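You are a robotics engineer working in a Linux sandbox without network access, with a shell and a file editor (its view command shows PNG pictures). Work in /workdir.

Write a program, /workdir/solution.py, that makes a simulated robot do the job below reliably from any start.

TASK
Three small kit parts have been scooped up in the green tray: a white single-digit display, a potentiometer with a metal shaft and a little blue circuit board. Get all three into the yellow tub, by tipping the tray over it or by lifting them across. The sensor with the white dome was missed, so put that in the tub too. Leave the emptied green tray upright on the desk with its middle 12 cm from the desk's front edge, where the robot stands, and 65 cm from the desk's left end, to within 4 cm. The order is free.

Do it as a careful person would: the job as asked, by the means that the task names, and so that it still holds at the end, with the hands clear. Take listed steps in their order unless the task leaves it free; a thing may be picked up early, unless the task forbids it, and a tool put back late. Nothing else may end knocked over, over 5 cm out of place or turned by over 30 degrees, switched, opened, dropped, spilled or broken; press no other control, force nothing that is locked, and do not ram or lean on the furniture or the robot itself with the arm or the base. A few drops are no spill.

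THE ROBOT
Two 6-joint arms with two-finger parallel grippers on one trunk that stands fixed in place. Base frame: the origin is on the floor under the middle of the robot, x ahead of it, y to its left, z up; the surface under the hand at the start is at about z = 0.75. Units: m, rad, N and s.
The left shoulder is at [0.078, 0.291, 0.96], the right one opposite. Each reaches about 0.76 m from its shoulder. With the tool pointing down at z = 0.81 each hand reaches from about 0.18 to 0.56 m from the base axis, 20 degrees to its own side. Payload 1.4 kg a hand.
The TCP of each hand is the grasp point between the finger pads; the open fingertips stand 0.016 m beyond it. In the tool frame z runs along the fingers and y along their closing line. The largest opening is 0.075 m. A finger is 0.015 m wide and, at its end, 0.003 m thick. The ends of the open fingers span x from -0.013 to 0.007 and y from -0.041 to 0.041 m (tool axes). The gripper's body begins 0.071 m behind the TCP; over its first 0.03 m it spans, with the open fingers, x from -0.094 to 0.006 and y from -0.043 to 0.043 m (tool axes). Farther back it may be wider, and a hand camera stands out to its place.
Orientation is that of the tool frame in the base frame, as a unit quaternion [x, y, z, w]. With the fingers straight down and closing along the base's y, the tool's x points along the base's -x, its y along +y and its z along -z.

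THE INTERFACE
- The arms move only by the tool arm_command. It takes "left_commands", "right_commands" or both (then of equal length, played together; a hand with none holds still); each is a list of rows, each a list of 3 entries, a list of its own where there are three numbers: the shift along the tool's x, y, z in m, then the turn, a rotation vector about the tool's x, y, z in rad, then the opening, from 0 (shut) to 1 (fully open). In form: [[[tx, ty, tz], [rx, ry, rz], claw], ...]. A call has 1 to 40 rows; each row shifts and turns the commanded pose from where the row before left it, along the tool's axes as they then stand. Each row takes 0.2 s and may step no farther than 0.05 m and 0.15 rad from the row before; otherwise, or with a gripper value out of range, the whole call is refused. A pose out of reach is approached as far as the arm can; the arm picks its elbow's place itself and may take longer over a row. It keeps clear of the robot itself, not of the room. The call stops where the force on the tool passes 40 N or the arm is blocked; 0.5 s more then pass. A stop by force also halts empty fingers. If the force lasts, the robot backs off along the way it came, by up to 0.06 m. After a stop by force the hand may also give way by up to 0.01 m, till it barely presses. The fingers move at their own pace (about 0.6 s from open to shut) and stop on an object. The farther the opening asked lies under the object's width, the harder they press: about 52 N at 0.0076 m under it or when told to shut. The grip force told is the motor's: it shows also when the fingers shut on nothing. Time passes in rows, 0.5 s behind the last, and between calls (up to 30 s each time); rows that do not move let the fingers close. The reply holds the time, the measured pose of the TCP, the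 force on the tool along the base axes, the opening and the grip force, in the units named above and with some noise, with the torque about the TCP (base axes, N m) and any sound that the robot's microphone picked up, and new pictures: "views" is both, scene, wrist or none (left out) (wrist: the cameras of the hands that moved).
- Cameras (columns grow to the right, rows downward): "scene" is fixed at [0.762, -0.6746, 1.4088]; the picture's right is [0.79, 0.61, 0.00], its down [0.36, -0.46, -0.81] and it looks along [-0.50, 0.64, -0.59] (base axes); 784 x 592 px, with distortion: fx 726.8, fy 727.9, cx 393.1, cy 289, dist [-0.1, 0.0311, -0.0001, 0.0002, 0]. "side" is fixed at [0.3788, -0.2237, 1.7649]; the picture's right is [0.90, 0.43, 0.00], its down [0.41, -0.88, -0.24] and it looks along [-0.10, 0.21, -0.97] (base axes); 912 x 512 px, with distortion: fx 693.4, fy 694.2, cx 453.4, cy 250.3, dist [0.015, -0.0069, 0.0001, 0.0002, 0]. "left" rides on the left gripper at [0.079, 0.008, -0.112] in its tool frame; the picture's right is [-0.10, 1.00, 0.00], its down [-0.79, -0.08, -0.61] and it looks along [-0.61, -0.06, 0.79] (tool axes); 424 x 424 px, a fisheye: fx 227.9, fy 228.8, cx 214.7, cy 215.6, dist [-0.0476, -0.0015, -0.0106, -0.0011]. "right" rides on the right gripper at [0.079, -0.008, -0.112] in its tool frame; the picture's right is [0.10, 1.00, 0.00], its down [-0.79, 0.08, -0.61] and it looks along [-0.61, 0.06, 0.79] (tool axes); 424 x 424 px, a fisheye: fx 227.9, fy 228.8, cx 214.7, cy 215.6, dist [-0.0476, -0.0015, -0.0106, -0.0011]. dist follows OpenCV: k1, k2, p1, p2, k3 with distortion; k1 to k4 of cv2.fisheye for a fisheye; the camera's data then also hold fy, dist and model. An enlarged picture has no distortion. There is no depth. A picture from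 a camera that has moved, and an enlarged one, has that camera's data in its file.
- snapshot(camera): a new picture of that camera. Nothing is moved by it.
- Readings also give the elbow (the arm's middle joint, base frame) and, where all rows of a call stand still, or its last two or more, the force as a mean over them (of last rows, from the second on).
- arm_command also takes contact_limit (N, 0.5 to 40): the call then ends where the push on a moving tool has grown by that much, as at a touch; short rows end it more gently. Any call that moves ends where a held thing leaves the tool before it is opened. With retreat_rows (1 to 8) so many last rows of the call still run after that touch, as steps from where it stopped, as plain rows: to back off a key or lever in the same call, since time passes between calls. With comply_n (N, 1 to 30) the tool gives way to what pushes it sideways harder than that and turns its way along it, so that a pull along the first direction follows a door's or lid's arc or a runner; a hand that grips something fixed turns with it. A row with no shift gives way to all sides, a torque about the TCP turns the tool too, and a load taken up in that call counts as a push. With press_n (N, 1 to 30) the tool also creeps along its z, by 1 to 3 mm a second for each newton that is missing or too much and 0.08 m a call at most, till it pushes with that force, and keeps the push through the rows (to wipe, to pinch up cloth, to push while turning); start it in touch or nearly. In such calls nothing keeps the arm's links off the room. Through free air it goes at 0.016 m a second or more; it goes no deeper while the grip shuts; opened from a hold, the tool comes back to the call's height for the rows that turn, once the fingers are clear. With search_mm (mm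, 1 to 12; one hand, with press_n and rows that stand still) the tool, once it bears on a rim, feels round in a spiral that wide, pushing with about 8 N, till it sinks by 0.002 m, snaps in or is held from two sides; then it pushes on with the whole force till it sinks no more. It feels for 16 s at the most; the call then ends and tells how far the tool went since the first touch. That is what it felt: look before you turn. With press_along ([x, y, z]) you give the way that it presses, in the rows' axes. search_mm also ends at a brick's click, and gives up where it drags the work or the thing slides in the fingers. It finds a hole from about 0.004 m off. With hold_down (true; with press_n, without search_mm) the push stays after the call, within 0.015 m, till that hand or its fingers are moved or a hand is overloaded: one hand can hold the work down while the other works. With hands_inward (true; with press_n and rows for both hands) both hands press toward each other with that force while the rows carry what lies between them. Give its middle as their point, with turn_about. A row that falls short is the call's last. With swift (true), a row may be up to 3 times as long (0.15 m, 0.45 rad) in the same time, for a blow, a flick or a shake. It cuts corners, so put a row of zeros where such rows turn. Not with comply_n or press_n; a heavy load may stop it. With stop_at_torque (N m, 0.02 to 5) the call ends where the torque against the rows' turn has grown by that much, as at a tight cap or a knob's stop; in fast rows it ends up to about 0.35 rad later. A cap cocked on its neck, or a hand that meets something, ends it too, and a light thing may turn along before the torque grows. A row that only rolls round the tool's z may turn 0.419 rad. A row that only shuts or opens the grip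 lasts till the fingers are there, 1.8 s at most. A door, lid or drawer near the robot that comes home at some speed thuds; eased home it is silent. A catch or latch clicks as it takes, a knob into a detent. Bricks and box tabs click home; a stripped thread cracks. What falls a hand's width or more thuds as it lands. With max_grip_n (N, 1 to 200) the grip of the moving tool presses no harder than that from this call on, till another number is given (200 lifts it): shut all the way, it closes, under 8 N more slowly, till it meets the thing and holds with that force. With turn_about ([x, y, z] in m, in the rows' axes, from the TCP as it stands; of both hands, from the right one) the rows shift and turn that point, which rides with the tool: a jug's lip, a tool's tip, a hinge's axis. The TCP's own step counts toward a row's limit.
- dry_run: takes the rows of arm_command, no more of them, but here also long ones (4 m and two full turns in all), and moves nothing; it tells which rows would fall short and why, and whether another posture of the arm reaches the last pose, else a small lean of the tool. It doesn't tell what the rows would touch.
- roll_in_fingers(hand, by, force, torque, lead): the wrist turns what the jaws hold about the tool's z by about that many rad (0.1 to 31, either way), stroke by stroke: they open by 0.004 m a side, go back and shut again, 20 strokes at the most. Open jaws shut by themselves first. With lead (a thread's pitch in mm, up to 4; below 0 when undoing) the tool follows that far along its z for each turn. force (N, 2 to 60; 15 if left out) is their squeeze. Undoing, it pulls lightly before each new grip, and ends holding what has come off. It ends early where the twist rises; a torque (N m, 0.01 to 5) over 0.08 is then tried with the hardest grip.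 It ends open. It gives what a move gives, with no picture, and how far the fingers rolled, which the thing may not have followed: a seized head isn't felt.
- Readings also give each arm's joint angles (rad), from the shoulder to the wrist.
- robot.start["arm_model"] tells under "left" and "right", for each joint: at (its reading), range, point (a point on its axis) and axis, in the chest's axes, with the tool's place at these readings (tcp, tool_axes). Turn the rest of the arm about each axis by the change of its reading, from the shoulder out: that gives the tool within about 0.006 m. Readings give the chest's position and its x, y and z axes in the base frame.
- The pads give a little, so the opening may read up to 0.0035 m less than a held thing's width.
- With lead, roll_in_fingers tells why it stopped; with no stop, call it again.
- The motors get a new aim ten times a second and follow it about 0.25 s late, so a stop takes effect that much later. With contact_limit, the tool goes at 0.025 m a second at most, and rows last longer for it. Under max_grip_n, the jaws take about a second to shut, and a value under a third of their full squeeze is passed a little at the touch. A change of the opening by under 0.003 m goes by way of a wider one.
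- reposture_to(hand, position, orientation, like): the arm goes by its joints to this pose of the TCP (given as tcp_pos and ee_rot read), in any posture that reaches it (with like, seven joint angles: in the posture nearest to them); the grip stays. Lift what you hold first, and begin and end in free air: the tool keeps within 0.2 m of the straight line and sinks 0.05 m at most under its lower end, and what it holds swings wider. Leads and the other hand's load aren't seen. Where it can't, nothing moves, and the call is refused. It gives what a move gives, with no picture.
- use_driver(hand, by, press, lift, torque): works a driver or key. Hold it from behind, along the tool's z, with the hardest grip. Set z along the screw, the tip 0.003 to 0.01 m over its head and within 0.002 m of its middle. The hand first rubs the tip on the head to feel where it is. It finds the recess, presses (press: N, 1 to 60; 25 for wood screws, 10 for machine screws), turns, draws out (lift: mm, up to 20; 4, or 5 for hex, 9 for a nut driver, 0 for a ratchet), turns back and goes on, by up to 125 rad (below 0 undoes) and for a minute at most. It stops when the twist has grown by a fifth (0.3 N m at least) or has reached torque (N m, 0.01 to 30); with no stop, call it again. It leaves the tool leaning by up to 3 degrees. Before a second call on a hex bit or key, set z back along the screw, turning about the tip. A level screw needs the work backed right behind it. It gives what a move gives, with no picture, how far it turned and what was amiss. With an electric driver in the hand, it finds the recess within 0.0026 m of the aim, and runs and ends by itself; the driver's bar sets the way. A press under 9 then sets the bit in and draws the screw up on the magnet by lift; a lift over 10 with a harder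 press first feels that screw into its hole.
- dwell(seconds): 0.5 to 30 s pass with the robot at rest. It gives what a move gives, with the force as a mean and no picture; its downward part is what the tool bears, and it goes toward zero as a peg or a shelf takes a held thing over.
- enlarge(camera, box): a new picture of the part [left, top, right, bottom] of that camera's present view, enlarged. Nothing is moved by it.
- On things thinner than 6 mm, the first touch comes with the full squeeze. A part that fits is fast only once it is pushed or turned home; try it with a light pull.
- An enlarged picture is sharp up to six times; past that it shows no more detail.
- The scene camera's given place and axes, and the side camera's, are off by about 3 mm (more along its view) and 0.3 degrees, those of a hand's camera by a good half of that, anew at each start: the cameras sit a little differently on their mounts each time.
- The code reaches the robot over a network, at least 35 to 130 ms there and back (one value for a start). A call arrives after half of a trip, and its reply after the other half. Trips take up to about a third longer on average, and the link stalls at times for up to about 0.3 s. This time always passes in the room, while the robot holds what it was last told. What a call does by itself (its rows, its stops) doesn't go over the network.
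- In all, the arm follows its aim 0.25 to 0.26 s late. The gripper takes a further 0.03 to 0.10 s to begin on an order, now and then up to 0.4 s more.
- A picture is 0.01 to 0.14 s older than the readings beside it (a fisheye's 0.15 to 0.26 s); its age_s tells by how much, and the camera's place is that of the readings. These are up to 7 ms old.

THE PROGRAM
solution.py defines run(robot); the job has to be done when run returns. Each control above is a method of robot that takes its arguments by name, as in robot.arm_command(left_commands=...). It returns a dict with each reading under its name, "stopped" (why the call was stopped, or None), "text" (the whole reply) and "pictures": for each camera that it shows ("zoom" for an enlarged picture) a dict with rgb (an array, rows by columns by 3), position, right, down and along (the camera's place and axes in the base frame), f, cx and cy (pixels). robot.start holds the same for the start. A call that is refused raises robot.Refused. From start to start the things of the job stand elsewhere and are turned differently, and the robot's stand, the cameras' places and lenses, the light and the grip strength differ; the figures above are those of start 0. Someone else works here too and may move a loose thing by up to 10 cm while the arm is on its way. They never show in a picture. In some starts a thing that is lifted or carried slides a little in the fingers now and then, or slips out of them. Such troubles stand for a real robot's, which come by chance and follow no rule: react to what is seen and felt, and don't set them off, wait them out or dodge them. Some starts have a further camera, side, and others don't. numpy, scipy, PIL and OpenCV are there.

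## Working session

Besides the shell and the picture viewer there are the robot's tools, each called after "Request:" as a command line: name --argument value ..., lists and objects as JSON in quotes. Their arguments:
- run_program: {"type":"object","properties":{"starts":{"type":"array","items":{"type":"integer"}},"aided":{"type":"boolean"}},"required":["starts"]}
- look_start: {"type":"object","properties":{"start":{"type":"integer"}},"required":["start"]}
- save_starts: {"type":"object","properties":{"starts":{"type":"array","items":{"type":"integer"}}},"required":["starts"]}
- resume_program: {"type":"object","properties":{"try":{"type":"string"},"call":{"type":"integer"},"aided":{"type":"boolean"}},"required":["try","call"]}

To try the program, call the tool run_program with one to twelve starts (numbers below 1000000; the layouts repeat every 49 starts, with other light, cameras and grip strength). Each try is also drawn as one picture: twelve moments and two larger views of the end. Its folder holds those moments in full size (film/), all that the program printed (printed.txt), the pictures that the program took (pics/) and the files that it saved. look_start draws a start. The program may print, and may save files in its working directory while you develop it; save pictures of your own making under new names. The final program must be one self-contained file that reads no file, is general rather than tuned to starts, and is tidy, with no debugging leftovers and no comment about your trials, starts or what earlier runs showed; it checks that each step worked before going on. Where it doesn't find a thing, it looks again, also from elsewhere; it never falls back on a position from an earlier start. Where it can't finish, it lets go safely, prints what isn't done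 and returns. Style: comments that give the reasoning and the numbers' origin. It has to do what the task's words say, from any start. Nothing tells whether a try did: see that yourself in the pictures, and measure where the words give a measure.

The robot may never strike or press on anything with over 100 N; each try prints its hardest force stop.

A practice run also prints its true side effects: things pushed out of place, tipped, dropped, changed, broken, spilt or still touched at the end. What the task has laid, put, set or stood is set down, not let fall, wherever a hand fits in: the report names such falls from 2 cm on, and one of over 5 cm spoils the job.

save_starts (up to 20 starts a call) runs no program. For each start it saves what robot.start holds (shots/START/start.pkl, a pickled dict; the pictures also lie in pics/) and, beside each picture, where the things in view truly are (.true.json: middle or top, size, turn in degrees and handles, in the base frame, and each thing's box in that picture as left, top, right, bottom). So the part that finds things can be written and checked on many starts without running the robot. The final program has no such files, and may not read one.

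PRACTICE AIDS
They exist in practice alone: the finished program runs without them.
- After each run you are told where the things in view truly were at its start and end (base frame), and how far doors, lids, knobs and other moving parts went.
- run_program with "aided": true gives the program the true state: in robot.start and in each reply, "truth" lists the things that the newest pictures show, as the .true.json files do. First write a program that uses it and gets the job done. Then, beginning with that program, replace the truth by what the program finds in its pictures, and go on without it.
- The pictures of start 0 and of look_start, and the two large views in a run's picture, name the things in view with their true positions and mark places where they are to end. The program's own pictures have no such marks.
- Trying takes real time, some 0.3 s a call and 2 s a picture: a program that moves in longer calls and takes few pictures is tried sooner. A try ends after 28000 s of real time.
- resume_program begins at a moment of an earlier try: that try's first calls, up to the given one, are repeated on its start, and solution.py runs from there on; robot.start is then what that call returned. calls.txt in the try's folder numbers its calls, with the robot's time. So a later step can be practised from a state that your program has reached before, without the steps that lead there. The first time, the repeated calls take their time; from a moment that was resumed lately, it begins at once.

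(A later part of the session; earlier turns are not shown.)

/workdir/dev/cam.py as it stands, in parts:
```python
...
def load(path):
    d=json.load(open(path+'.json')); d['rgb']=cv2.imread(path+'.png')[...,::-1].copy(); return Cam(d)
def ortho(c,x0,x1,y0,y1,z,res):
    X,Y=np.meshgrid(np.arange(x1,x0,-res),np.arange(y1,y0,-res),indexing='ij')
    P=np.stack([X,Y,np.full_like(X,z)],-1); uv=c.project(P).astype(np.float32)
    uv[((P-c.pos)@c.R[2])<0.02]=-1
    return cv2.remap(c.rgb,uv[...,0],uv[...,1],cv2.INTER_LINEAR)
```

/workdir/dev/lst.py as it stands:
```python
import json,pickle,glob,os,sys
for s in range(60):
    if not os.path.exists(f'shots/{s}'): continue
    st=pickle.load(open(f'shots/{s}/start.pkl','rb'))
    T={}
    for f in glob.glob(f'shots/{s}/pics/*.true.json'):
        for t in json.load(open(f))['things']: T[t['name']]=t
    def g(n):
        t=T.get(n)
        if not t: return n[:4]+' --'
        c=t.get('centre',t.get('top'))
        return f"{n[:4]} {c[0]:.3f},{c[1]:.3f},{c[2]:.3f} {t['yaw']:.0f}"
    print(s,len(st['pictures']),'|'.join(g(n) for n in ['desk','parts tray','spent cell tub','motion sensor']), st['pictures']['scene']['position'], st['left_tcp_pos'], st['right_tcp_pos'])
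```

```bash
cd /workdir; cat dev/arm0.py; cat dev/proto.py
```

```text
import sys; sys.path.insert(0,'/workdir/src')
from a_geom import *
JOINTS=[0,1,3,4,5,6]
class Chain:
    def __init__(s,model,chest):
        s.at=np.array(model['at'])[JOINTS]; s.low,s.high=np.array(model['range'])[JOINTS].T
        s.points=np.array(model['point'])[JOINTS]+chest; s.axes=np.array(model['axis'])[JOINTS]; s.axes/=np.linalg.norm(s.axes,axis=1)[:,None]
        s.tcp=np.array(model['tcp'])+chest; s.tool=Rotation.from_matrix(np.array(model['tool_axes']).T).as_matrix()
        s.base,s.shoulder,elbow,pitch,yaw,roll=s.points; z=s.tool[:,2]
        wrist=roll+z*((yaw-roll)@z); s.wrist=s.tool.T@(s.tcp-wrist)
        s.upper,s.fore,s.neck=np.linalg.norm([elbow-s.shoulder,pitch-elbow,wrist-pitch],axis=1)
        s.out=np.hypot(*(s.shoulder-s.base)[:2]); s.zero=s._angles(s.tcp,s.tool)[0]
        n=np.cross(UP,heading(s.zero[0])); s.sign=np.sign(dot(s.axes,np.array([UP,n,n,n,np.cross(wrist-pitch,n),z])))
    def _angles(s,p,R):
        w=p-R@s.wrist-s.base; az=np.arctan2(w[...,1],w[...,0]); out=heading(az); n=np.cross(UP,out); z=R[...,2]
        pitch=np.arctan2(dot(z,out),z[...,2])%(2*np.pi); neck=out*np.sin(pitch)[...,None]+UP*np.cos(pitch)[...,None]
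        j=w-s.neck*neck; dr=dot(j,out)-s.out; dz=j[...,2]+s.base[2]-s.shoulder[2]; d=np.hypot(dr,dz)
        bend=np.arccos(np.clip((d*d-s.upper**2-s.fore**2)/(2*s.upper*s.fore),-1,1))
        lean=np.arctan2(dr,dz)-np.arctan2(s.fore*np.sin(bend),s.upper+s.fore*np.cos(bend))
        a=np.cross(n,neck); roll=np.arctan2(dot(np.cross(a,R[...,0]),z),dot(a,R[...,0]))
        return np.stack([az,lean,bend,pitch-lean-bend,np.arcsin(np.clip(dot(z,n),-1,1)),roll],-1),s.upper+s.fore-d
    def inverse(s,p,R):
        g,slack=s._angles(p,R); mid=(s.low+s.high)/2
        return mid+wrap(s.at+s.sign*(g-s.zero)-mid),slack
    def forward(s,q):
        p,R=s.tcp,s.tool
        for r,o in zip(rot(s.axes*(q-s.at)[:,None])[::-1],s.points[::-1]): p=o+r@(p-o); R=r@R
        return p,R
class Arm:
    def __init__(s,robot,side):
        s.robot=robot; s.side=side; s.chain=Chain(robot.start['arm_model'][side],np.array(robot.start['chest position']))
        s.r=robot.start; s.err=np.zeros(9); s.seen=[]; s.aim=s.read(); s.grip=1.0
    def read(s): return np.array(s.r[s.side+'_tcp_pos']),Rotation.from_quat(s.r[s.side+'_ee_rot']).as_matrix()
    def joints(s): return np.array(s.r[s.side+'_joint angles'])[JOINTS]
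    def corr(s,q,err):
        p0,R0=s.chain.forward(q); p1,R1=s.chain.forward(q+err[:6]); return R1@R0.T,p1+err[6:]-p0
    def pose(s):
        p,R=s.read(); t,d=s.corr(s.joints(),s.err); return p+d,t@R
    def solve(s,p,R):
        q,slack=s.chain.inverse(p-s.err[6:],R); q=q-s.err[:6]
        return q,(slack>0.001)&(np.minimum(q-s.chain.low,s.chain.high-q).min(-1)>0.02)
    def rows(s,poses):
        out=[]; p0,R0=s.aim
        for p,R in poses:
            out.append([(R0.T@(p-p0)).tolist(),rotvec(R0.T@R).tolist(),s.grip]); p0,R0=p,R
        return out
    def send(s,poses,hold=0,**kw):
        poses=list(poses)+[poses[-1] if poses else s.aim]*hold
        for i in range(0,len(poses),40):
            s.r=s.robot.arm_command(**{s.side+'_commands':s.rows(poses[i:i+40])},**kw); s.aim=poses[i:i+40][-1]
            if s.r['stopped']: s.aim=s.read(); print('STOP',s.r['stopped']); break
        p,R=s.read()
        extra=[l for l in s.r['text'].split('\n') if not l.startswith(('left','right','chest','time'))]
        if extra: print('TEXT',s.r['time'],extra)
        if np.linalg.norm(p-s.aim[0])>.02: print('OFF',p-s.aim[0],s.r['text']); s.aim=(p,R)
        return s.r
    def line(s,p1,R1,step=.04,turn=.12):
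        p0,R0=s.aim; v=rotvec(R0.T@R1); n=int(max(np.linalg.norm(p1-p0)/step,np.linalg.norm(v)/turn))+1
        return [(p0+(p1-p0)*t,R0@rot(v*t)) for t in np.arange(1,n+1)/n]
    def target(s,p,R):
        q,ok=s.solve(np.array(p,float),R)
        if not ok: print('UNREACHABLE',p,q)
        return s.chain.forward(q)
    def move(s,p,R,step=.04,**kw): return s.send(s.line(*s.target(p,R),step),**kw)
    def travel(s,p,R,**kw):
        q0=s.chain.inverse(*s.aim)[0]; q1,ok=s.solve(np.array(p,float),R)
        if not ok: print('UNREACHABLE',p,q1)
        n=int(np.abs(q1-q0).sum()/.1)+2
        P=[s.chain.forward(q0+(q1-q0)*t) for t in np.arange(1,n+1)/n]
        keep=[];last=s.aim
        for a,b in zip(P,P[1:]+[None]):
            if b is None or np.linalg.norm(b[0]-last[0])>.045 or np.linalg.norm(rotvec(last[1].T@b[1]))>.14: keep.append(a); last=a
        out=[];old=s.aim
        for k in keep: out+=s.line(*k,.048,.145); s.aim=k
        s.aim=old
        return s.send(out,**kw)
    def settle(s,p,R,tol=.0012,n=6,gain=1.,**kw):
        for i in range(n):
            a,A=s.pose(); e=p-a; v=rotvec(R@A.T)
            print('   settle',i,(e*1000).round(1),np.degrees(v).round(2),s.r[s.side+'_contact_force'])
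            if np.linalg.norm(e)<tol: return True
            q=s.chain.inverse(*s.aim)[0]+gain*(s.solve(p,R)[0]-s.chain.inverse(*s.read())[0])
            s.send(s.line(*s.chain.forward(q)),**kw)
        return False
    def fingers(s,width,hold=3,**kw):
        s.grip=float(np.clip(width/.075,0,1)); s.send([],hold,**kw); return s.r[s.side+'_width']
    def view(s,pic):
        v=View(pic); t,d=s.corr(s.joints(),s.err); v.move(t,d,s.read()[0]); return v
    def zoom(s,point,radius):
        wide=s.view(s.robot.start['pictures'][s.side]) if False else None
        p,R=s.pose(); st=s.robot.start; v=View(st['pictures'][s.side]); p0=np.array(st[s.side+'_tcp_pos']); R0=Rotation.from_quat(st[s.side+'_ee_rot']).as_matrix()
        v.move(R@R0.T,p-p0,p0); s.z=s.robot.enlarge(camera=s.side,box=v.box_around(point,radius))
        return s.view(s.z['pictures']['zoom'])
    def learn(s,turn,shift,sig):
        """the hand truly lies turned and shifted by this much from its present estimate"""
        q=s.joints(); t,d=s.corr(q,s.err); s.seen.append((q,turn@t,d+shift,sig))
        prior=np.r_[np.radians([1.5,1.5,1.5,3.5,3.5,4]),.012,.012,.012]
        def res(e):
            o=[e/prior]
            for q,T,D,sg in s.seen:
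                t,d=s.corr(q,e); o.append(np.r_[rotvec(t@T.T),d-D]/sg)
            return np.concatenate(o)
        f=least_squares(res,s.err,x_scale=prior,max_nfev=4); s.err=f.x
        print('learn',s.side,np.degrees(rotvec(turn)).round(2),(shift*1000).round(1),'->',np.degrees(s.err[:6]).round(1),(s.err[6:]*1000).round(1))
def rim(L,W,r=0.008,step=.003):
    P=[];N=[]
    for n,a,b in [((1,0),L,W),((-1,0),L,W),((0,1),W,L),((0,-1),W,L)]:
        n=np.array(n);t=np.array([-n[1],n[0]]); s=np.arange(-b/2+r,b/2-r+1e-6,step)
        P.append(n*a/2+s[:,None]*t);N.append(np.tile(n,(len(s),1)))
    return np.vstack(P),np.vstack(N)
def rimfit(v,tcp,t,kind):
    im=v.rgb.astype(float)
    F=gaussian_filter(im[...,1]-.7*im[...,0] if kind=='tray' else .5*(im[...,0]+im[...,1])-im[...,2],.7)
    L,W,top=(.13,.09,.775) if kind=='tray' else (.074,.074,.80)
    c=np.array(t.get('centre',t.get('top'))); Rt=rot(UP*np.radians(t['yaw']))@rot([0,-np.radians(1.1*t.get('tilt',0)),0])
    P,N=rim(L,W); P=np.c_[P,0*P[:,0]]@Rt.T+[c[0],c[1],top]; N=np.c_[N,0*N[:,0]]@Rt.T; w=.002
    pr=lambda x,P:v.project((P-tcp-x[3:])@rot(x[:3])+tcp)
    best=None
    for x0 in [(0,0,0)]+[(a,b,d) for a in(-3,3) for b in(-4,4) for d in(-4,4)]:
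        x=np.r_[np.radians(x0),0,0,0]
        for rng in [.012,.008,.004,.002,.0012]:
            o=np.linspace(-rng,rng,81)
            def S(d):
                uv=pr(x,P[:,None]+N[:,None]*(o+d)[None,:,None]); return map_coordinates(F,[uv[...,1],uv[...,0]],order=1)
            e=.0004; a=S(-e)-S(e); b=S(-w+e)-S(-w-e); sc=np.minimum(a,b)+.3*(a+b)
            k=sc.argmax(1); good=(sc.max(1)>2)&(k>0)&(k<80)
            if good.sum()<20: break
            uv=pr(x,P+N*o[k][:,None]); tt=pr(x,P+np.cross(N,UP)*.001)-pr(x,P); n=tt[:,::-1]*[1,-1]; n/=np.linalg.norm(n,axis=1)[:,None]+1e-9
            f=least_squares(lambda x:((pr(x,P)-uv)*n).sum(1)[good],x,loss='cauchy',f_scale=max(.3,rng*200),x_scale=[.05]*3+[.01]*3,max_nfev=8); x=f.x
        else:
            q=(abs(f.fun)<.6).sum()/len(P)
            if best is None or q>best[0]: best=(q,x)
            if q>.88: break
    print('rimfit',kind,round(best[0],2))
    return best
import sys; sys.path.insert(0,'/workdir/dev')
from arm0 import *
np.set_printoptions(suppress=True,linewidth=200,precision=4)
D=np.radians
class World:
    def __init__(s,robot):
        s.T={}; s.upd(robot.start); s.robot=robot
        s.fixed={c:View(robot.start['pictures'][c]) for c in('scene','side')}
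    def upd(s,r):
        for t in r['truth']:
            n=t['name']; c=np.array(t.get('centre',t.get('top')))
            if n in s.T and n not in ('jumper wire','fresh alkaline cell') and np.linalg.norm((c-s.T[n]['c'])[:2])>.003: print('   moved',r.get('time'),n,s.T[n]['c'],'->',c,t.get('yaw'),t.get('tilt'))
            s.T[n]=dict(t,c=c)
    def shot(s,P,rad=.08,cams=('scene','side')):
        for c in cams:
            b=s.fixed[c].box_around(np.array(P),rad)
            if b: s.upd(s.robot.enlarge(camera=c,box=b))
def azimuth(a,p): return np.arctan2(p[1]-a.chain.base[1],p[0]-a.chain.base[0])
def min_tilt(a,ps,yaw,t0=0,roll=0):
    for t in np.arange(t0,75):
        R=tool_axes(yaw,D(t),roll)
        if all(a.solve(np.array(p,float),R)[1] for p in ps): return t
def calibrate(a,W,kind):
    t=W.T['parts tray' if kind=='tray' else 'spent cell tub']; c=np.r_[t['c'][:2],.775 if kind=='tray' else .8]
    az=azimuth(a,c)
    for tl in range(0,60,2):
        R=tool_axes(az,D(tl)); p=c-R[:,2]*.09
        p[2]=max(p[2],.86)
        if a.solve(p+.01*heading(az),R)[1]: break
    a.travel(p,R,hold=1); v=a.zoom(c,.1 if kind=='tray' else .07); W.upd(a.z)
    t=W.T['parts tray' if kind=='tray' else 'spent cell tub']
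    q,x=rimfit(v,a.pose()[0],t,kind)
    if q>.6: a.learn(rot(x[:3]),x[3:],np.r_[D([.3,.3,.3]),.001,.001,.001])
def hand_points(opening,side):
    P=[]
    for z in list(np.arange(.016,-.03,-.003))+list(np.arange(-.032,-.062,-.006)):
        zs=[-.06,-.05,-.035,0,.016]; far=np.interp(z,zs,[-.095,-.09,-.055,-.022,-.007]); t=np.interp(z,zs,[.025,.021,.017,.006,.003])
        xs=np.linspace(far,.007,int((.007-far)/.006)+2)
        for sg in(1,-1):
            for y in(opening/2,opening/2+t): P+=[(x,sg*y,z) for x in xs]
    P+=[(x,y,z) for x in np.linspace(-.1,.012,9) for y in np.linspace(-.045,.045,7) for z in(-.062,-.085) if z>-.07 or abs(y)>.04 or x<-.09 or x>.01]
    sy=.008 if side=='left' else -.008
    P+=[(x,sy*x/.087,-.117) for x in np.arange(0,.08,.01)]
    P+=[(.087+.016*np.cos(a),sy+y,-.122+.016*np.sin(a)) for a in np.arange(8)*np.pi/4 for y in(-.011,.011)]
    return np.array(P)
def walls(c,yaw,L,W,top,bottom=.75):
    P,_=rim(L-.002,W-.002,.001,.002); return np.vstack([np.c_[P,np.full(len(P),z)] for z in np.arange(top,bottom,-.003)])@rot(UP*yaw).T+[c[0],c[1],0]
def solid(c,yaw,L,W,top):
    x,y=grid(np.arange(-L/2,L/2+1e-4,.003),np.arange(-W/2,W/2+1e-4,.003))
    return np.vstack([np.c_[x,y,np.full(len(x),z)] for z in (top,top-.006,top-.012)])@rot(UP*yaw).T+[c[0],c[1],0]
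def beam(P):
    d=np.abs(P-[.05,0,.83])-[.12,.425,.03]; return np.linalg.norm(np.maximum(d,0),axis=-1)+np.minimum(d.max(-1),0)
def clearance(tree,pts,p,R):
    Q=pts@R.T+p; low=Q[Q[:,2]<.82]
    d=tree.query(low,distance_upper_bound=.02)[0].min() if len(low) else .02
    return min(d,.02),beam(Q).min(),Q[:,2].min()
def clutter(W):
    d=W.T['desk']; Rd=rot(UP*D(d['yaw']+90)); f=lambda x,y:d['c']+Rd@[x-.65,y+.2,0]; y0=D(d['yaw']+90)
    return np.vstack([walls(f(.572,.001),y0+D(-7),.188,.16,.788),solid(f(.53,-.109),y0,.1,.08,.768),solid(f(.479,-.214),y0,.075,.127,.77),solid(f(.553,-.199),y0,.08,.067,.765),solid(f(.683,-.123),y0+D(27),.068,.062,.768)])
```

```bash
cd /workdir; cat runs/008_start8/printed.txt | cut -c1-260 | head -80; python3 dev/zm.py 008_start8 008_start14; cat dev/zm.py dev/mont.py dev/cam.py
```

```text
rimfit tub 0.99
learn right [-1.3  -2.64  2.28] [ 1.1 -2.2 -1.1] -> [ 0.5 -0.1 -0.  -0.6  2.6 -2.1] [-4.2 -1.5 -1.8]
rimfit tray 1.0
learn right [-0.91  0.54  1.15] [-1.  -1.1 -3.2] -> [ 0.7  0.6  0.3 -1.   2.4 -2.4] [-3.1 -2.6  3.7]
14.74 [ 8. 61.  0.  0.] [0.0008 0.4489 0.7552] [0.0015 0.4022 0.7368]
14.96 [15. 66.  0. -0.] [0.0008 0.449  0.7553] [0.0018 0.4172 0.7248]
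15.04 [ 0. 61.  0.  0.] [0.0006 0.4486 0.7552] [0.0014 0.3921 0.7368]
15.19 [-15.  64.   0.   0.] [0.0006 0.4516 0.7553] [0.0018 0.3818 0.7287]
   moved None contact spring [ 0.757 -0.026  0.761] -> [ 0.771 -0.053  0.761] None None
   moved None contact spring [ 0.771 -0.053  0.761] -> [0.785 0.006 0.761] None None
   settle 0 [ 2.2  0.2 -2.9] [ 0.22 -0.32  0.33] [-14.4, -6.9, 2.6]
   settle 1 [-3.2 -3.3 -8.9] [-0.52  0.65 -0.04] [-6.6, -2.3, 2.8]
   settle 2 [-2.9 -2.1 -2.4] [-0.59  1.32 -0.22] [-4.8, -0.8, 2.5]
   settle 3 [-2.4 -2.  -2.3] [-0.49  1.15 -0.35] [3.5, 1.4, 0.4]
   settle 4 [0.8 0.5 1.8] [ 0.07 -0.25 -0.17] [6.1, 2.4, -0.4]
   moved None contact spring [0.785 0.006 0.761] -> [ 0.757 -0.026  0.761] None None
   moved None contact spring [ 0.757 -0.026  0.761] -> [ 0.771 -0.053  0.761] None None
   moved None contact spring [ 0.771 -0.053  0.761] -> [0.785 0.006 0.761] None None
OFF [0.0022 0.002  0.0233] time: 21.8
left_tcp_pos: [0.3006, 0.3808, 0.9978]
left_ee_rot: [-0.175, 0.981, 0.015, 0.083]
left_contact_force: [2.0, 0.3, 0.4]
left_ft_torque: [0.0, 0.02, 0.07]
left_width: 0.0752
left_gripper_force: 0.0
left_joint angles: [-0.325, -0.056, 0.0, 1.794, 1.236, 1.574, 0.026]
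left_elbow: [0.0652, 0.3019, 1.2239]
right_tcp_pos: [0.7152, -0.0075, 0.7988]
right_ee_rot: [-0.221, 0.829, 0.164, 0.488]
right_contact_force: [-1.2, -0.6, 4.5]
right_ft_torque: [-0.4, 0.55, 0.02]
right_width: 0.042
right_gripper_force: 0.1
right_joint angles: [0.38, 1.426, 0.0, 0.572, 0.072, 1.393, -0.033]
right_elbow: [0.3211, -0.1958, 0.9979]
right joints allow a turn about the tool's z of: [2.094, -1.92]
chest position: [0.0, 0.0, 0.9599]
chest axes: [[1.0, 0.0, 0.0001], [0.0, 1.0, 0.0], [-0.0001, 0.0, 1.0]]
   settle 0 [ -2.4  -2.1 -27.2] [-0.39  0.79 -0.07] [-1.2, -0.6, 4.5]
OFF [ 0.0066 -0.0002  0.0269] time: 22.6
left_tcp_pos: [0.3006, 0.3807, 0.9978]
left_ee_rot: [-0.175, 0.981, 0.015, 0.083]
left_contact_force: [2.1, 0.6, 1.2]
left_ft_torque: [0.02, 0.0, 0.07]
left_width: 0.0752
left_gripper_force: 0.1
left_joint angles: [-0.325, -0.056, 0.0, 1.794, 1.236, 1.574, 0.026]
left_elbow: [0.0652, 0.3019, 1.2239]
right_tcp_pos: [0.7197, -0.0097, 0.7984]
right_ee_rot: [-0.217, 0.828, 0.161, 0.491]
right_contact_force: [2.6, -0.5, 11.6]
right_ft_torque: [-1.08, 1.66, -0.04]
right_width: 0.042
right_gripper_force: 0.0
right_joint angles: [0.377, 1.456, 0.0, 0.517, 0.093, 1.396, -0.031]
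right_elbow: [0.322, -0.196, 0.99]
right joints allow a turn about the tool's z of: [2.094, -1.92]
chest position: [-0.0002, 0.0, 0.9599]
chest axes: [[1.0, 0.0, 0.0003], [0.0, 1.0, 0.0], [-0.0003, 0.0, 1.0]]
   settle 1 [ -6.9   0.1 -26.8] [-0.43  1.14  0.51] [2.6, -0.5, 11.6]
OFF [0.0057 0.0019 0.024 ] time: 23.5
left_tcp_pos: [0.3006, 0.3807, 0.9978]
left_ee_rot: [-0.175, 0.981, 0.015, 0.083]
left_contact_force: [2.4, 0.7, 0.8]
left_ft_torque: [0.04, -0.02, 0.0]
left_width: 0.0752
left_gripper_force: 0.0
left_joint angles: [-0.325, -0.056, 0.0, 1.794, 1.236, 1.574, 0.026]
left_elbow: [0.0652, 0.3019, 1.2239]
right_tcp_pos: [0.7188, -0.0076, 0.7955]
right_ee_rot: [-0.218, 0.83, 0.162, 0.487]
right_contact_force: [-6.2, -3.5, 18.9]
right_ft_torque: [-1.56, 2.37, -0.17]
right_width: 0.042
right_gripper_force: 0.0
right_joint angles: [0.379, 1.484, 0.0, 0.464, 0.126, 1.396, -0.031]
right_elbow: [0.3231, -0.1949, 0.983]
right joints allow a turn about the tool's z of: [2.094, -1.92]
chest position: [-0.0003, 0.0, 0.9599]
chest axes: [[1.0, 0.0, 0.0005], [0.0, 1.0, 0.0], [-0.0005, 0.0, 1.0]]
import sys; sys.path.insert(0,'/workdir/dev')
from mont import mont; import glob,cv2
ims=[];lab=[]
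for r in sys.argv[1:]:
    r,_,rg=r.partition(':'); lo,hi=map(int,rg.split('-')) if rg else (0,9999)
    for f in sorted(glob.glob(f'/workdir/runs/{r}/pics/*zoom*.png')):
        n=int(f.split('/')[-1].split('_')[0])
        if not lo<=n<=hi: continue
        i=cv2.imread(f); h,w=i.shape[:2]; ims.append(cv2.resize(i[:,(w-h)//2:(w+h)//2] if w>=h else i,(424,424),interpolation=cv2.INTER_AREA)); lab.append(r.split('start')[-1]+':'+str(n))
cols=4 if len(ims)<=8 else 5 if len(ims)<=15 else 7 if len(ims)<=35 else 9
mont(ims,'/workdir/pics/m.png',cols,min(1,1800/424/cols),lab)
import cv2,numpy as np,sys
def mont(files,out,cols,scale=1.0,labels=None):
    ims=[cv2.imread(f) if isinstance(f,str) else f for f in files]
    ims=[cv2.resize(i,None,fx=scale,fy=scale,interpolation=cv2.INTER_AREA if scale<1 else cv2.INTER_CUBIC) for i in ims]
    h=max(i.shape[0] for i in ims);w=max(i.shape[1] for i in ims)
    rows=(len(ims)+cols-1)//cols
    M=np.zeros((h*rows,w*cols,3),np.uint8)
    for k,i in enumerate(ims):
        y,x=(k//cols)*h,(k%cols)*w
        M[y:y+i.shape[0],x:x+i.shape[1]]=i
        if labels: cv2.putText(M,str(labels[k]),(x+4,y+16),0,0.55,(0,255,255),2)
    cv2.imwrite(out,M)
if __name__=='__main__':
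    cam=sys.argv[1]; ss=[int(a) for a in sys.argv[2:]]
    mont([f'shots/{s}/pics/000_{cam}.png' for s in ss],'pics/m.png',3,0.7,ss)
import numpy as np, cv2, json
from scipy.spatial.transform import Rotation as Rot
class Cam:
    def __init__(s,d):
        s.d=d; s.pos=np.array(d['position'],float)
        R=np.array([d['right'],d['down'],d['along']],float); u,_,v=np.linalg.svd(R); s.R=u@v
        s.fx=d['f']; s.fy=d.get('fy',d['f']); s.cx=d['cx']; s.cy=d['cy']; s.k=np.array(d.get('dist',[0]*5),float); s.model=d.get('model','radial')
        s.rgb=d.get('rgb')
    def pix(s,X):
        if s.model=='fisheye':
            r=np.hypot(X[...,0],X[...,1])+1e-12; t=np.arctan2(r,X[...,2]); t2=t*t; k=s.k
            m=t*(1+t2*(k[0]+t2*(k[1]+t2*(k[2]+t2*k[3]))))/r; x=X[...,0]*m; y=X[...,1]*m
        else:
            x=X[...,0]/X[...,2]; y=X[...,1]/X[...,2]; r2=x*x+y*y; m=1+s.k[0]*r2+s.k[1]*r2*r2; x=x*m; y=y*m
        return np.stack([s.cx+s.fx*x,s.cy+s.fy*y],-1)
    def project(s,P): return s.pix((np.asarray(P,float)-s.pos)@s.R.T)
    def rays(s,uv):
        uv=np.asarray(uv,float); x=(uv[...,0]-s.cx)/s.fx; y=(uv[...,1]-s.cy)/s.fy; rd=np.hypot(x,y)+1e-12; k=s.k; t=rd.copy()
        for _ in range(10):
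            t2=t*t
            t=rd/(1+t2*(k[0]+t2*(k[1]+t2*(k[2]+t2*k[3])))) if s.model=='fisheye' else rd/(1+k[0]*t2+k[1]*t2*t2)
        if s.model!='fisheye': t=np.arctan(t)
        return np.stack([x/rd*np.sin(t),y/rd*np.sin(t),np.cos(t)],-1)@s.R
    def onplane(s,uv,z):
        r=s.rays(uv); return s.pos+r*((z-s.pos[2])/r[...,2])[...,None]
def load(path):
    d=json.load(open(path+'.json')); d['rgb']=cv2.imread(path+'.png')[...,::-1].copy(); return Cam(d)
def ortho(c,x0,x1,y0,y1,z,res):
    X,Y=np.meshgrid(np.arange(x1,x0,-res),np.arange(y1,y0,-res),indexing='ij')
    P=np.stack([X,Y,np.full_like(X,z)],-1); uv=c.project(P).astype(np.float32)
    uv[((P-c.pos)@c.R[2])<0.02]=-1
    return cv2.remap(c.rgb,uv[...,0],uv[...,1],cv2.INTER_LINEAR)
```

View /workdir/runs/008_start8/film.png

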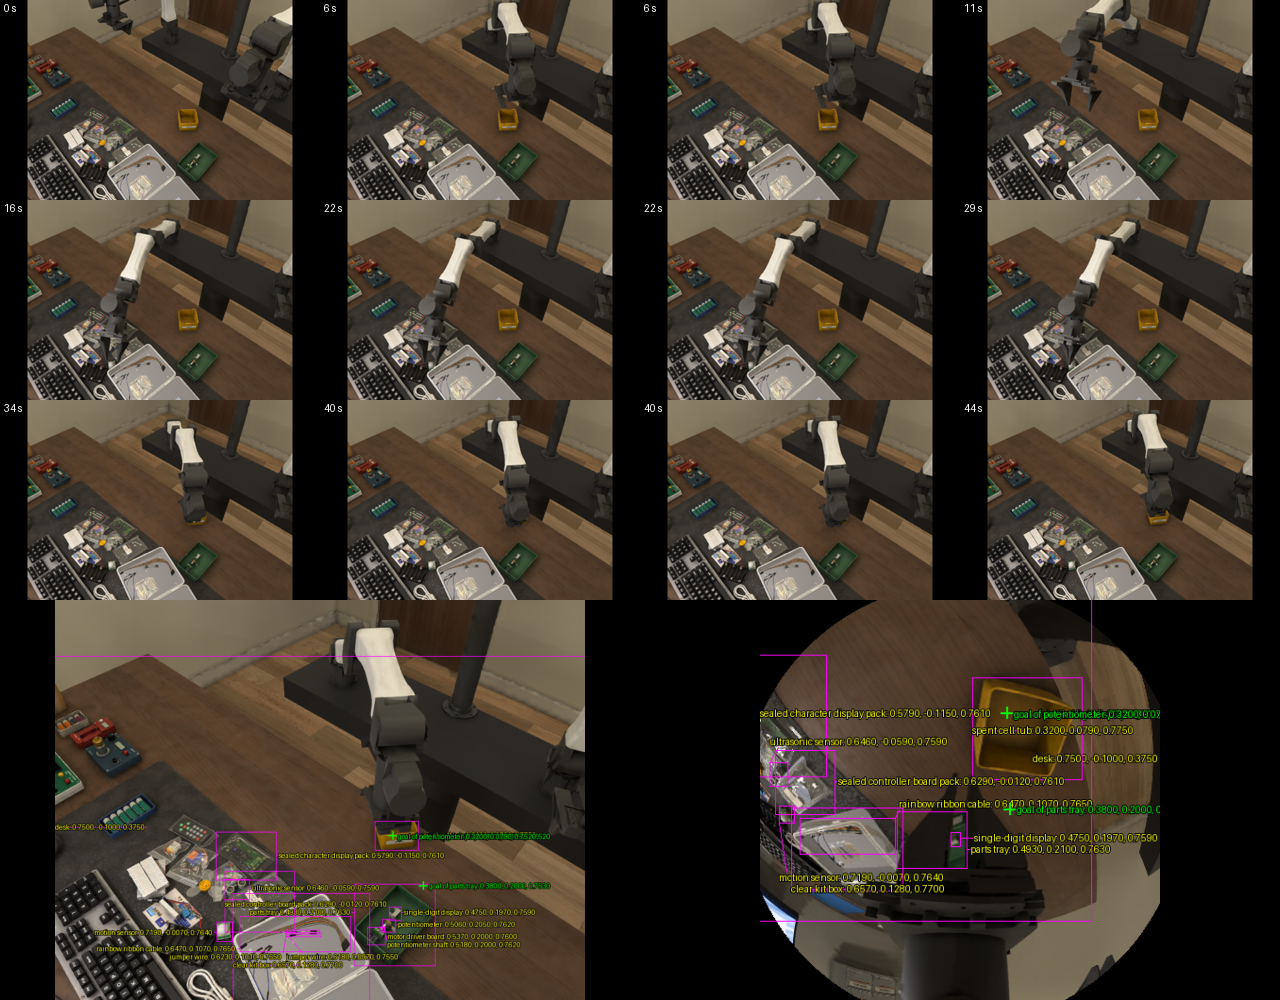

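```bash
cd /workdir; python3 - <<'E'
import json,glob,pickle,numpy as np,sys,cv2
sys.path.insert(0,'dev')
from cam import *
T={}
for f in glob.glob('shots/8/pics/*.true.json'):
    d=json.load(open(f))
    for t in (d if isinstance(d,list) else d.get('things',d.get('truth'))): T.setdefault(t['name'],t)
for n,t in T.items():
    c=t.get('centre',t.get('top'))
    if .4<c[0]<.85 and -.25<c[1]<.25: print(n,{k:v for k,v in t.items() if k not in('name','box')})
s=pickle.load(open('shots/8/start.pkl','rb'))
print(s['arm_model']['right']['range'], s['arm_model']['right']['at'])
c=load('shots/8/pics/000_side')
im=ortho(c,.45,.85,-.25,.2,.765,.0005)
cv2.imwrite('pics/o.png',im[...,::-1])
E
python3 dev/lst.py | head -52
```

```text
motion sensor {'centre': [0.719, -0.007, 0.764], 'size': [0.025, 0.032, 0.024], 'yaw': -34.0, 'tilt': 0, 'foot_top_z': [0.752, 0.776]}
motor driver board {'centre': [0.537, 0.2, 0.76], 'size': [0.022, 0.028, 0.013], 'yaw': -90.0, 'tilt': 1, 'foot_top_z': [0.754, 0.767]}
single-digit display {'centre': [0.475, 0.197, 0.759], 'size': [0.014, 0.019, 0.013], 'yaw': -90.0, 'tilt': 1, 'foot_top_z': [0.753, 0.766]}
potentiometer {'centre': [0.506, 0.205, 0.762], 'size': [0.026, 0.015, 0.017], 'yaw': -90.0, 'tilt': 1, 'foot_top_z': [0.753, 0.77]}
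parts tray {'centre': [0.493, 0.21, 0.763], 'size': [0.13, 0.09, 0.024], 'yaw': 0.0, 'tilt': 1, 'foot_top_z': [0.75, 0.776]}
desk {'centre': [0.75, -0.1, 0.375], 'size': [1.9, 0.98, 0.75], 'yaw': -90.0, 'tilt': 0, 'foot_top_z': [0.0, 0.75]}
potentiometer shaft {'centre': [0.518, 0.2, 0.762], 'handles': [[0.519, 0.2, 0.762]], 'moves': 'turns', 'axis': [1.0, 0.0, 0.02], 'pivot': [0.518, 0.2, 0.762], 'now': 0.0, 'shut_open': [0.0, 300.0]}
sleeved remote control {'centre': [0.62, -0.244, 0.756], 'size': [0.048, 0.11, 0.008], 'yaw': -168.0, 'tilt': 0, 'foot_top_z': [0.752, 0.76]}
jumper wire {'centre': [0.634, 0.071, 0.755], 'size': [0.052, 0.039, 0.003], 'yaw': 0.0, 'tilt': 0, 'foot_top_z': [0.753, 0.757]}
[[-2.58309, 3.01942], [-1.53589, 2.05949], [0.0, 0.0], [0.03491, 3.05433], [-1.53589, 1.53589], [0.03491, 3.10669], [-2.05949, 2.05949]] [-0.32149, 0.11153, 0.0, 1.67639, 1.35507, 1.58005, -0.31817]
0 4 desk 0.650,-0.200,0.375 -90|part 0.392,0.110,0.763 0|spen 0.281,-0.130,0.752 21|moti 0.619,-0.107,0.764 -34 [ 0.762  -0.6746  1.4088] [0.2911, 0.1644, 0.9913] [0.2776, -0.4413, 0.9888]
1 4 desk 0.750,-0.150,0.375 -90|part 0.492,0.160,0.763 0|spen 0.295,0.046,0.775 -96|moti 0.719,-0.057,0.764 -34 [ 0.6542 -0.7174  1.4418] [0.3333, 0.2117, 0.9914] [0.2928, -0.4154, 0.9896]
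2 4 desk 0.650,-0.200,0.375 -90|part 0.392,0.110,0.763 0|spen 0.349,-0.062,0.752 -136|moti 0.619,-0.107,0.764 -34 [ 1.0215 -0.2785  1.3282] [0.3275, 0.2221, 0.9911] [0.2795, -0.4365, 0.9874]
3 4 desk 0.700,-0.200,0.375 -90|part 0.442,0.110,0.763 0|spen 0.306,-0.112,0.775 -50|moti 0.669,-0.107,0.764 -34 [0.9879 0.2134 1.3533] [0.2977, 0.1476, 0.9918] [0.2761, -0.4428, 0.9878]
4 4 desk 0.700,-0.200,0.375 -90|part 0.442,0.110,0.763 0|spen 0.332,-0.045,0.775 -44|moti 0.669,-0.107,0.764 -34 [0.999  0.0259 1.4679] [0.2949, 0.1584, 0.9912] [0.2796, -0.4394, 1.0093]
5 4 desk 0.700,-0.150,0.375 -90|part 0.442,0.160,0.763 0|spen 0.371,0.037,0.775 96|moti 0.669,-0.057,0.764 -34 [ 0.7786 -0.4763  1.5117] [0.2955, 0.2624, 0.9909] [0.2915, -0.4115, 0.9869]
6 4 desk 0.389,-0.601,0.375 -135|part 0.426,-0.200,0.763 -45|spen 0.207,-0.235,0.775 -18|moti 0.433,-0.514,0.764 -79 [ 0.9951 -0.3632  1.5126] [0.2426, 0.3145, 0.8754] [0.2442, -0.3116, 0.8764]
7 4 desk 0.750,-0.200,0.375 -90|part 0.492,0.110,0.763 0|spen 0.389,-0.068,0.775 174|moti 0.719,-0.107,0.764 -34 [ 0.837  -0.6311  1.4726] [0.302, 0.1416, 0.9904] [0.2764, -0.4419, 0.9889]
8 4 desk 0.750,-0.100,0.375 -90|part 0.493,0.210,0.763 0|spen 0.374,0.068,0.775 136|moti 0.719,-0.007,0.764 -34 [0.8511 0.3611 1.4951] [0.3114, 0.2404, 0.9914] [0.3012, -0.3965, 0.988]
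9 4 desk 0.700,-0.150,0.375 -90|part 0.442,0.160,0.763 0|spen 0.354,0.018,0.775 154|moti 0.669,-0.057,0.764 -34 [ 0.658  -0.6943  1.4079] [0.3281, 0.2219, 0.9922] [0.2935, -0.4139, 0.9904]
10 4 desk 0.650,-0.100,0.375 -90|part 0.393,0.210,0.763 0|spen 0.294,0.047,0.775 -124|moti 0.619,-0.007,0.764 -34 [0.8532 0.2949 1.4526] [0.3222, 0.2646, 0.9912] [0.305, -0.3817, 0.9868]
11 4 desk 0.750,-0.100,0.375 -90|part 0.493,0.210,0.763 0|spen 0.439,0.088,0.775 -102|moti 0.719,-0.007,0.764 -34 [ 0.9303 -0.3767  1.5146] [0.321, 0.2272, 0.9915] [0.2999, -0.396, 0.9891]
12 4 desk 0.601,-0.389,0.375 -135|part 0.638,0.013,0.763 -45|spen 0.366,-0.014,0.775 170|moti 0.645,-0.301,0.764 -79 [0.7066 0.2703 1.5724] [0.2632, 0.0697, 0.992] [0.2548, -0.4769, 0.9905]
13 4 desk 0.700,-0.150,0.375 -90|part 0.442,0.160,0.763 0|spen 0.349,-0.055,0.775 -28|moti 0.669,-0.057,0.764 -34 [ 0.6617 -0.6589  1.4507] [0.3075, 0.2457, 0.9913] [0.291, -0.419, 0.9883]
14 4 desk 0.424,-0.566,0.375 -135|part 0.461,-0.164,0.763 -45|spen 0.202,-0.167,0.775 132|moti 0.468,-0.478,0.764 -79 [ 1.0991 -0.2304  1.3946] [0.2401, 0.3137, 0.8729] [0.2469, -0.3124, 0.8786]
15 4 desk 0.700,-0.150,0.375 -90|part 0.442,0.160,0.763 0|spen 0.371,-0.076,0.775 18|moti 0.669,-0.057,0.764 -34 [ 0.7801 -0.5436  1.5187] [0.2819, 0.1759, 1.0195] [0.2895, -0.4204, 0.9898]
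16 4 desk 0.354,-0.566,0.375 -135|part 0.391,-0.164,0.763 -45|spen 0.208,-0.157,0.752 -94|moti 0.397,-0.478,0.764 -79 [ 0.7767 -0.513   1.4473] [0.2736, -0.0097, 0.9926] [0.1584, -0.538, 1.011]
17 4 desk 0.650,-0.150,0.375 -90|part 0.392,0.160,0.763 0|spen 0.360,-0.065,0.752 21|moti 0.619,-0.057,0.764 -34 [0.7364 0.1553 1.6081] [0.2823, 0.1802, 1.021] [0.294, -0.416, 0.9903]
18 4 desk 0.389,-0.601,0.375 -135|part 0.426,-0.200,0.763 -45|spen 0.214,-0.163,0.752 -24|moti 0.433,-0.514,0.764 -79 [ 1.0749 -0.2695  1.5118] [0.3946, 0.3005, 0.8845] [0.3977, -0.3006, 0.8858]
19 4 desk 0.700,-0.150,0.375 -90|part 0.442,0.160,0.763 0|spen 0.378,0.050,0.775 7|moti 0.669,-0.057,0.764 -34 [0.9782 0.2215 1.3987] [0.3315, 0.2153, 0.9913] [0.2952, -0.4129, 0.9888]
20 4 desk 0.601,-0.389,0.375 -135|part 0.638,0.013,0.763 -45|spen 0.381,0.019,0.775 53|moti 0.645,-0.301,0.764 -79 [ 0.3168 -0.6164  1.6063] [0.3149, 0.1094, 0.992] [0.2549, -0.4727, 0.9932]
21 4 desk 0.424,-0.566,0.375 -135|part 0.461,-0.164,0.763 -45|spen 0.227,-0.142,0.775 -154|moti 0.468,-0.478,0.764 -79 [ 1.0959 -0.0402  1.7243] [0.2756, -0.0325, 0.9923] [0.169, -0.5324, 0.9908]
22 4 desk 0.700,-0.100,0.375 -90|part 0.443,0.210,0.763 0|spen 0.347,0.085,0.775 135|moti 0.669,-0.007,0.764 -34 [0.9509 0.1978 1.455 ] [0.3124, 0.2808, 0.9916] [0.3042, -0.3884, 0.9876]
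23 4 desk 0.750,-0.100,0.375 -90|part 0.493,0.210,0.763 0|spen 0.344,0.012,0.775 -16|moti 0.719,-0.007,0.764 -34 [0.7485 0.4428 1.4835] [0.324, 0.2227, 0.9916] [0.2985, -0.3985, 0.9889]
24 4 desk 0.700,-0.150,0.375 -90|part 0.442,0.160,0.763 0|spen 0.337,0.042,0.775 104|moti 0.669,-0.057,0.764 -34 [0.9784 0.0994 1.4543] [0.3019, 0.2554, 1.0172] [0.2928, -0.4119, 0.9894]
25 4 desk 0.750,-0.100,0.375 -90|part 0.493,0.210,0.763 0|spen 0.453,-0.044,0.775 -51|moti 0.719,-0.007,0.764 -34 [0.9957 0.2113 1.4737] [0.3106, 0.242, 0.9911] [0.2963, -0.4039, 0.9883]
26 4 desk 0.750,-0.150,0.375 -90|part 0.492,0.160,0.763 0|spen 0.468,-0.116,0.775 48|moti 0.719,-0.057,0.764 -34 [0.508  0.4842 1.5195] [0.3195, 0.2324, 0.9909] [0.2862, -0.4283, 0.9887]
27 4 desk 0.650,-0.200,0.375 -90|part 0.392,0.110,0.763 0|spen 0.322,-0.052,0.775 4|moti 0.619,-0.107,0.764 -34 [ 0.7518 -0.6886  1.3969] [0.2987, 0.1504, 0.9918] [0.2811, -0.4373, 1.0137]
28 4 desk 0.389,-0.601,0.375 -135|part 0.426,-0.200,0.763 -45|spen 0.229,-0.219,0.752 -128|moti 0.433,-0.514,0.764 -79 [0.449  0.4303 1.6314] [0.3054, 0.2981, 1.0144] [0.299, -0.4609, 1.0148]
29 4 desk 0.601,-0.318,0.375 -135|part 0.638,0.083,0.763 -45|spen 0.387,0.004,0.752 53|moti 0.645,-0.231,0.764 -79 [1.0591 0.1079 1.4084] [0.2498, 0.1217, 1.0287] [0.2691, -0.4517, 0.9892]
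30 4 desk 0.700,-0.150,0.375 -90|part 0.442,0.160,0.763 0|spen 0.329,0.008,0.775 -139|moti 0.669,-0.057,0.764 -34 [1.08   0.0718 1.3315] [0.3246, 0.224, 0.9915] [0.2937, -0.415, 0.9883]
31 4 desk 0.601,-0.318,0.375 -135|part 0.638,0.083,0.763 -45|spen 0.418,0.093,0.752 -149|moti 0.645,-0.231,0.764 -79 [1.3856 0.155  1.5409] [0.2518, 0.1033, 1.0299] [0.2752, -0.4499, 0.9899]
32 4 desk 0.750,-0.200,0.375 -90|part 0.492,0.110,0.763 0|spen 0.459,-0.117,0.775 34|moti 0.719,-0.107,0.764 -34 [0.5286 0.505  1.4579] [0.2937, 0.16, 0.9913] [0.2742, -0.4446, 0.9889]
33 4 desk 0.389,-0.530,0.375 -135|part 0.426,-0.129,0.763 -45|spen 0.213,-0.139,0.775 -64|moti 0.433,-0.443,0.764 -79 [8.417e-01 1.200e-03 1.520e+00] [0.2722, -0.0244, 0.9925] [0.3061, -0.3005, 0.9896]
34 4 desk 0.700,-0.100,0.375 -90|part 0.443,0.210,0.763 0|spen 0.347,-0.007,0.775 161|moti 0.669,-0.007,0.764 -34 [0.8552 0.2891 1.5044] [0.2852, 0.2746, 1.0248] [0.3007, -0.3933, 0.9891]
35 4 desk 0.650,-0.150,0.375 -90|part 0.392,0.160,0.763 0|spen 0.362,-0.083,0.752 -128|moti 0.619,-0.057,0.764 -34 [ 0.6692 -0.5811  1.4907] [0.3135, 0.2416, 0.9914] [0.2935, -0.4176, 0.9889]
36 4 desk 0.389,-0.601,0.375 -135|part 0.426,-0.200,0.763 -45|spen 0.225,-0.198,0.775 -13|moti 0.433,-0.514,0.764 -79 [ 0.719  -0.0742  1.5582] [0.2713, -0.0216, 0.9936] [0.1564, -0.5441, 0.9909]
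37 4 desk 0.650,-0.200,0.375 -90|part 0.392,0.110,0.763 0|spen 0.294,-0.111,0.775 91|moti 0.619,-0.107,0.764 -34 [ 0.7501 -0.6683  1.4302] [0.2907, 0.1628, 0.9939] [0.277, -0.4398, 0.9882]
38 4 desk 0.700,-0.150,0.375 -90|part 0.442,0.160,0.763 0|spen 0.372,0.042,0.775 42|moti 0.669,-0.057,0.764 -34 [ 0.615  -0.738   1.3354] [0.2982, 0.2568, 0.9903] [0.2957, -0.4138, 0.9899]
39 4 desk 0.389,-0.601,0.375 -135|part 0.426,-0.200,0.763 -45|spen 0.203,-0.170,0.775 172|moti 0.433,-0.514,0.764 -79 [0.6491 0.3264 1.6604] [0.2417, 0.312, 0.8752] [0.2432, -0.3139, 0.8756]
40 4 desk 0.601,-0.318,0.375 -135|part 0.638,0.083,0.763 -45|spen 0.386,0.062,0.775 -16|moti 0.645,-0.231,0.764 -79 [ 1.0948 -0.2014  1.3786] [0.3085, 0.1271, 0.9933] [0.2737, -0.4507, 0.9893]
41 4 desk 0.424,-0.566,0.375 -135|part 0.461,-0.164,0.763 -45|spen 0.202,-0.214,0.775 -116|moti 0.468,-0.478,0.764 -79 [0.6434 0.5049 1.5103] [0.2398, 0.3123, 0.8719] [0.2429, -0.313, 0.8745]
42 4 desk 0.650,-0.200,0.375 -90|part 0.392,0.110,0.763 0|spen 0.229,-0.106,0.752 -90|moti 0.619,-0.107,0.764 -34 [ 0.7224 -0.5457  1.5155] [0.2866, 0.1709, 0.9916] [0.2785, -0.44, 0.9895]
43 4 desk 0.650,-0.200,0.375 -90|part 0.392,0.110,0.763 0|spen 0.275,-0.060,0.752 -151|moti 0.619,-0.107,0.764 -34 [0.9167 0.2829 1.3351] [0.3248, 0.2278, 0.9911] [0.28, -0.4355, 0.9891]
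44 4 desk 0.700,-0.200,0.375 -90|part 0.442,0.110,0.763 0|spen 0.418,-0.090,0.775 177|moti 0.669,-0.107,0.764 -34 [ 0.7266 -0.5671  1.5542] [0.2898, 0.1641, 0.9912] [0.2763, -0.441, 0.9896]
45 4 desk 0.750,-0.150,0.375 -90|part 0.492,0.160,0.763 0|spen 0.371,0.043,0.775 -95|moti 0.719,-0.057,0.764 -34 [ 0.2954 -0.5588  1.5813] [0.3511, 0.2382, 0.9908] [0.2922, -0.417, 0.9875]
46 4 desk 0.601,-0.318,0.375 -135|part 0.638,0.083,0.763 -45|spen 0.404,0.017,0.775 126|moti 0.645,-0.231,0.764 -79 [ 1.0914 -0.0467  1.4197] [0.309, 0.125, 0.9916] [0.2703, -0.4507, 1.0255]
47 4 desk 0.750,-0.150,0.375 -90|part 0.492,0.160,0.763 0|spen 0.384,-0.038,0.775 51|moti 0.719,-0.057,0.764 -34 [1.0482 0.0906 1.4559] [0.2896, 0.1629, 0.9918] [0.29, -0.4227, 0.9886]
48 4 desk 0.601,-0.389,0.375 -135|part 0.638,0.013,0.763 -45|spen 0.385,0.022,0.775 66|moti 0.645,-0.301,0.764 -79 [ 0.9549 -0.0588  1.5288] [0.3095, 0.1234, 0.9916] [0.2555, -0.4732, 0.9898]
49 4 desk 0.650,-0.200,0.375 -90|part 0.392,0.110,0.763 0|spen 0.281,-0.130,0.775 21|moti 0.619,-0.107,0.764 -34 [0.8395 0.6715 1.6315] [0.3059, 0.1352, 0.9914] [0.2777, -0.4411, 0.9889]
50 4 desk 0.750,-0.150,0.375 -90|part 0.492,0.160,0.763 0|spen 0.295,0.046,0.775 -96|moti 0.719,-0.057,0.764 -34 [1.0504 0.1212 1.408 ] [0.3117, 0.2411, 0.9908] [0.2937, -0.4158, 0.9898]
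51 4 desk 0.650,-0.200,0.375 -90|part 0.392,0.110,0.763 0|spen 0.349,-0.062,0.752 -136|moti 0.619,-0.107,0.764 -34 [ 0.733  -0.6786  1.3355] [0.3214, 0.2301, 0.9909] [0.2786, -0.436, 0.9873]
```

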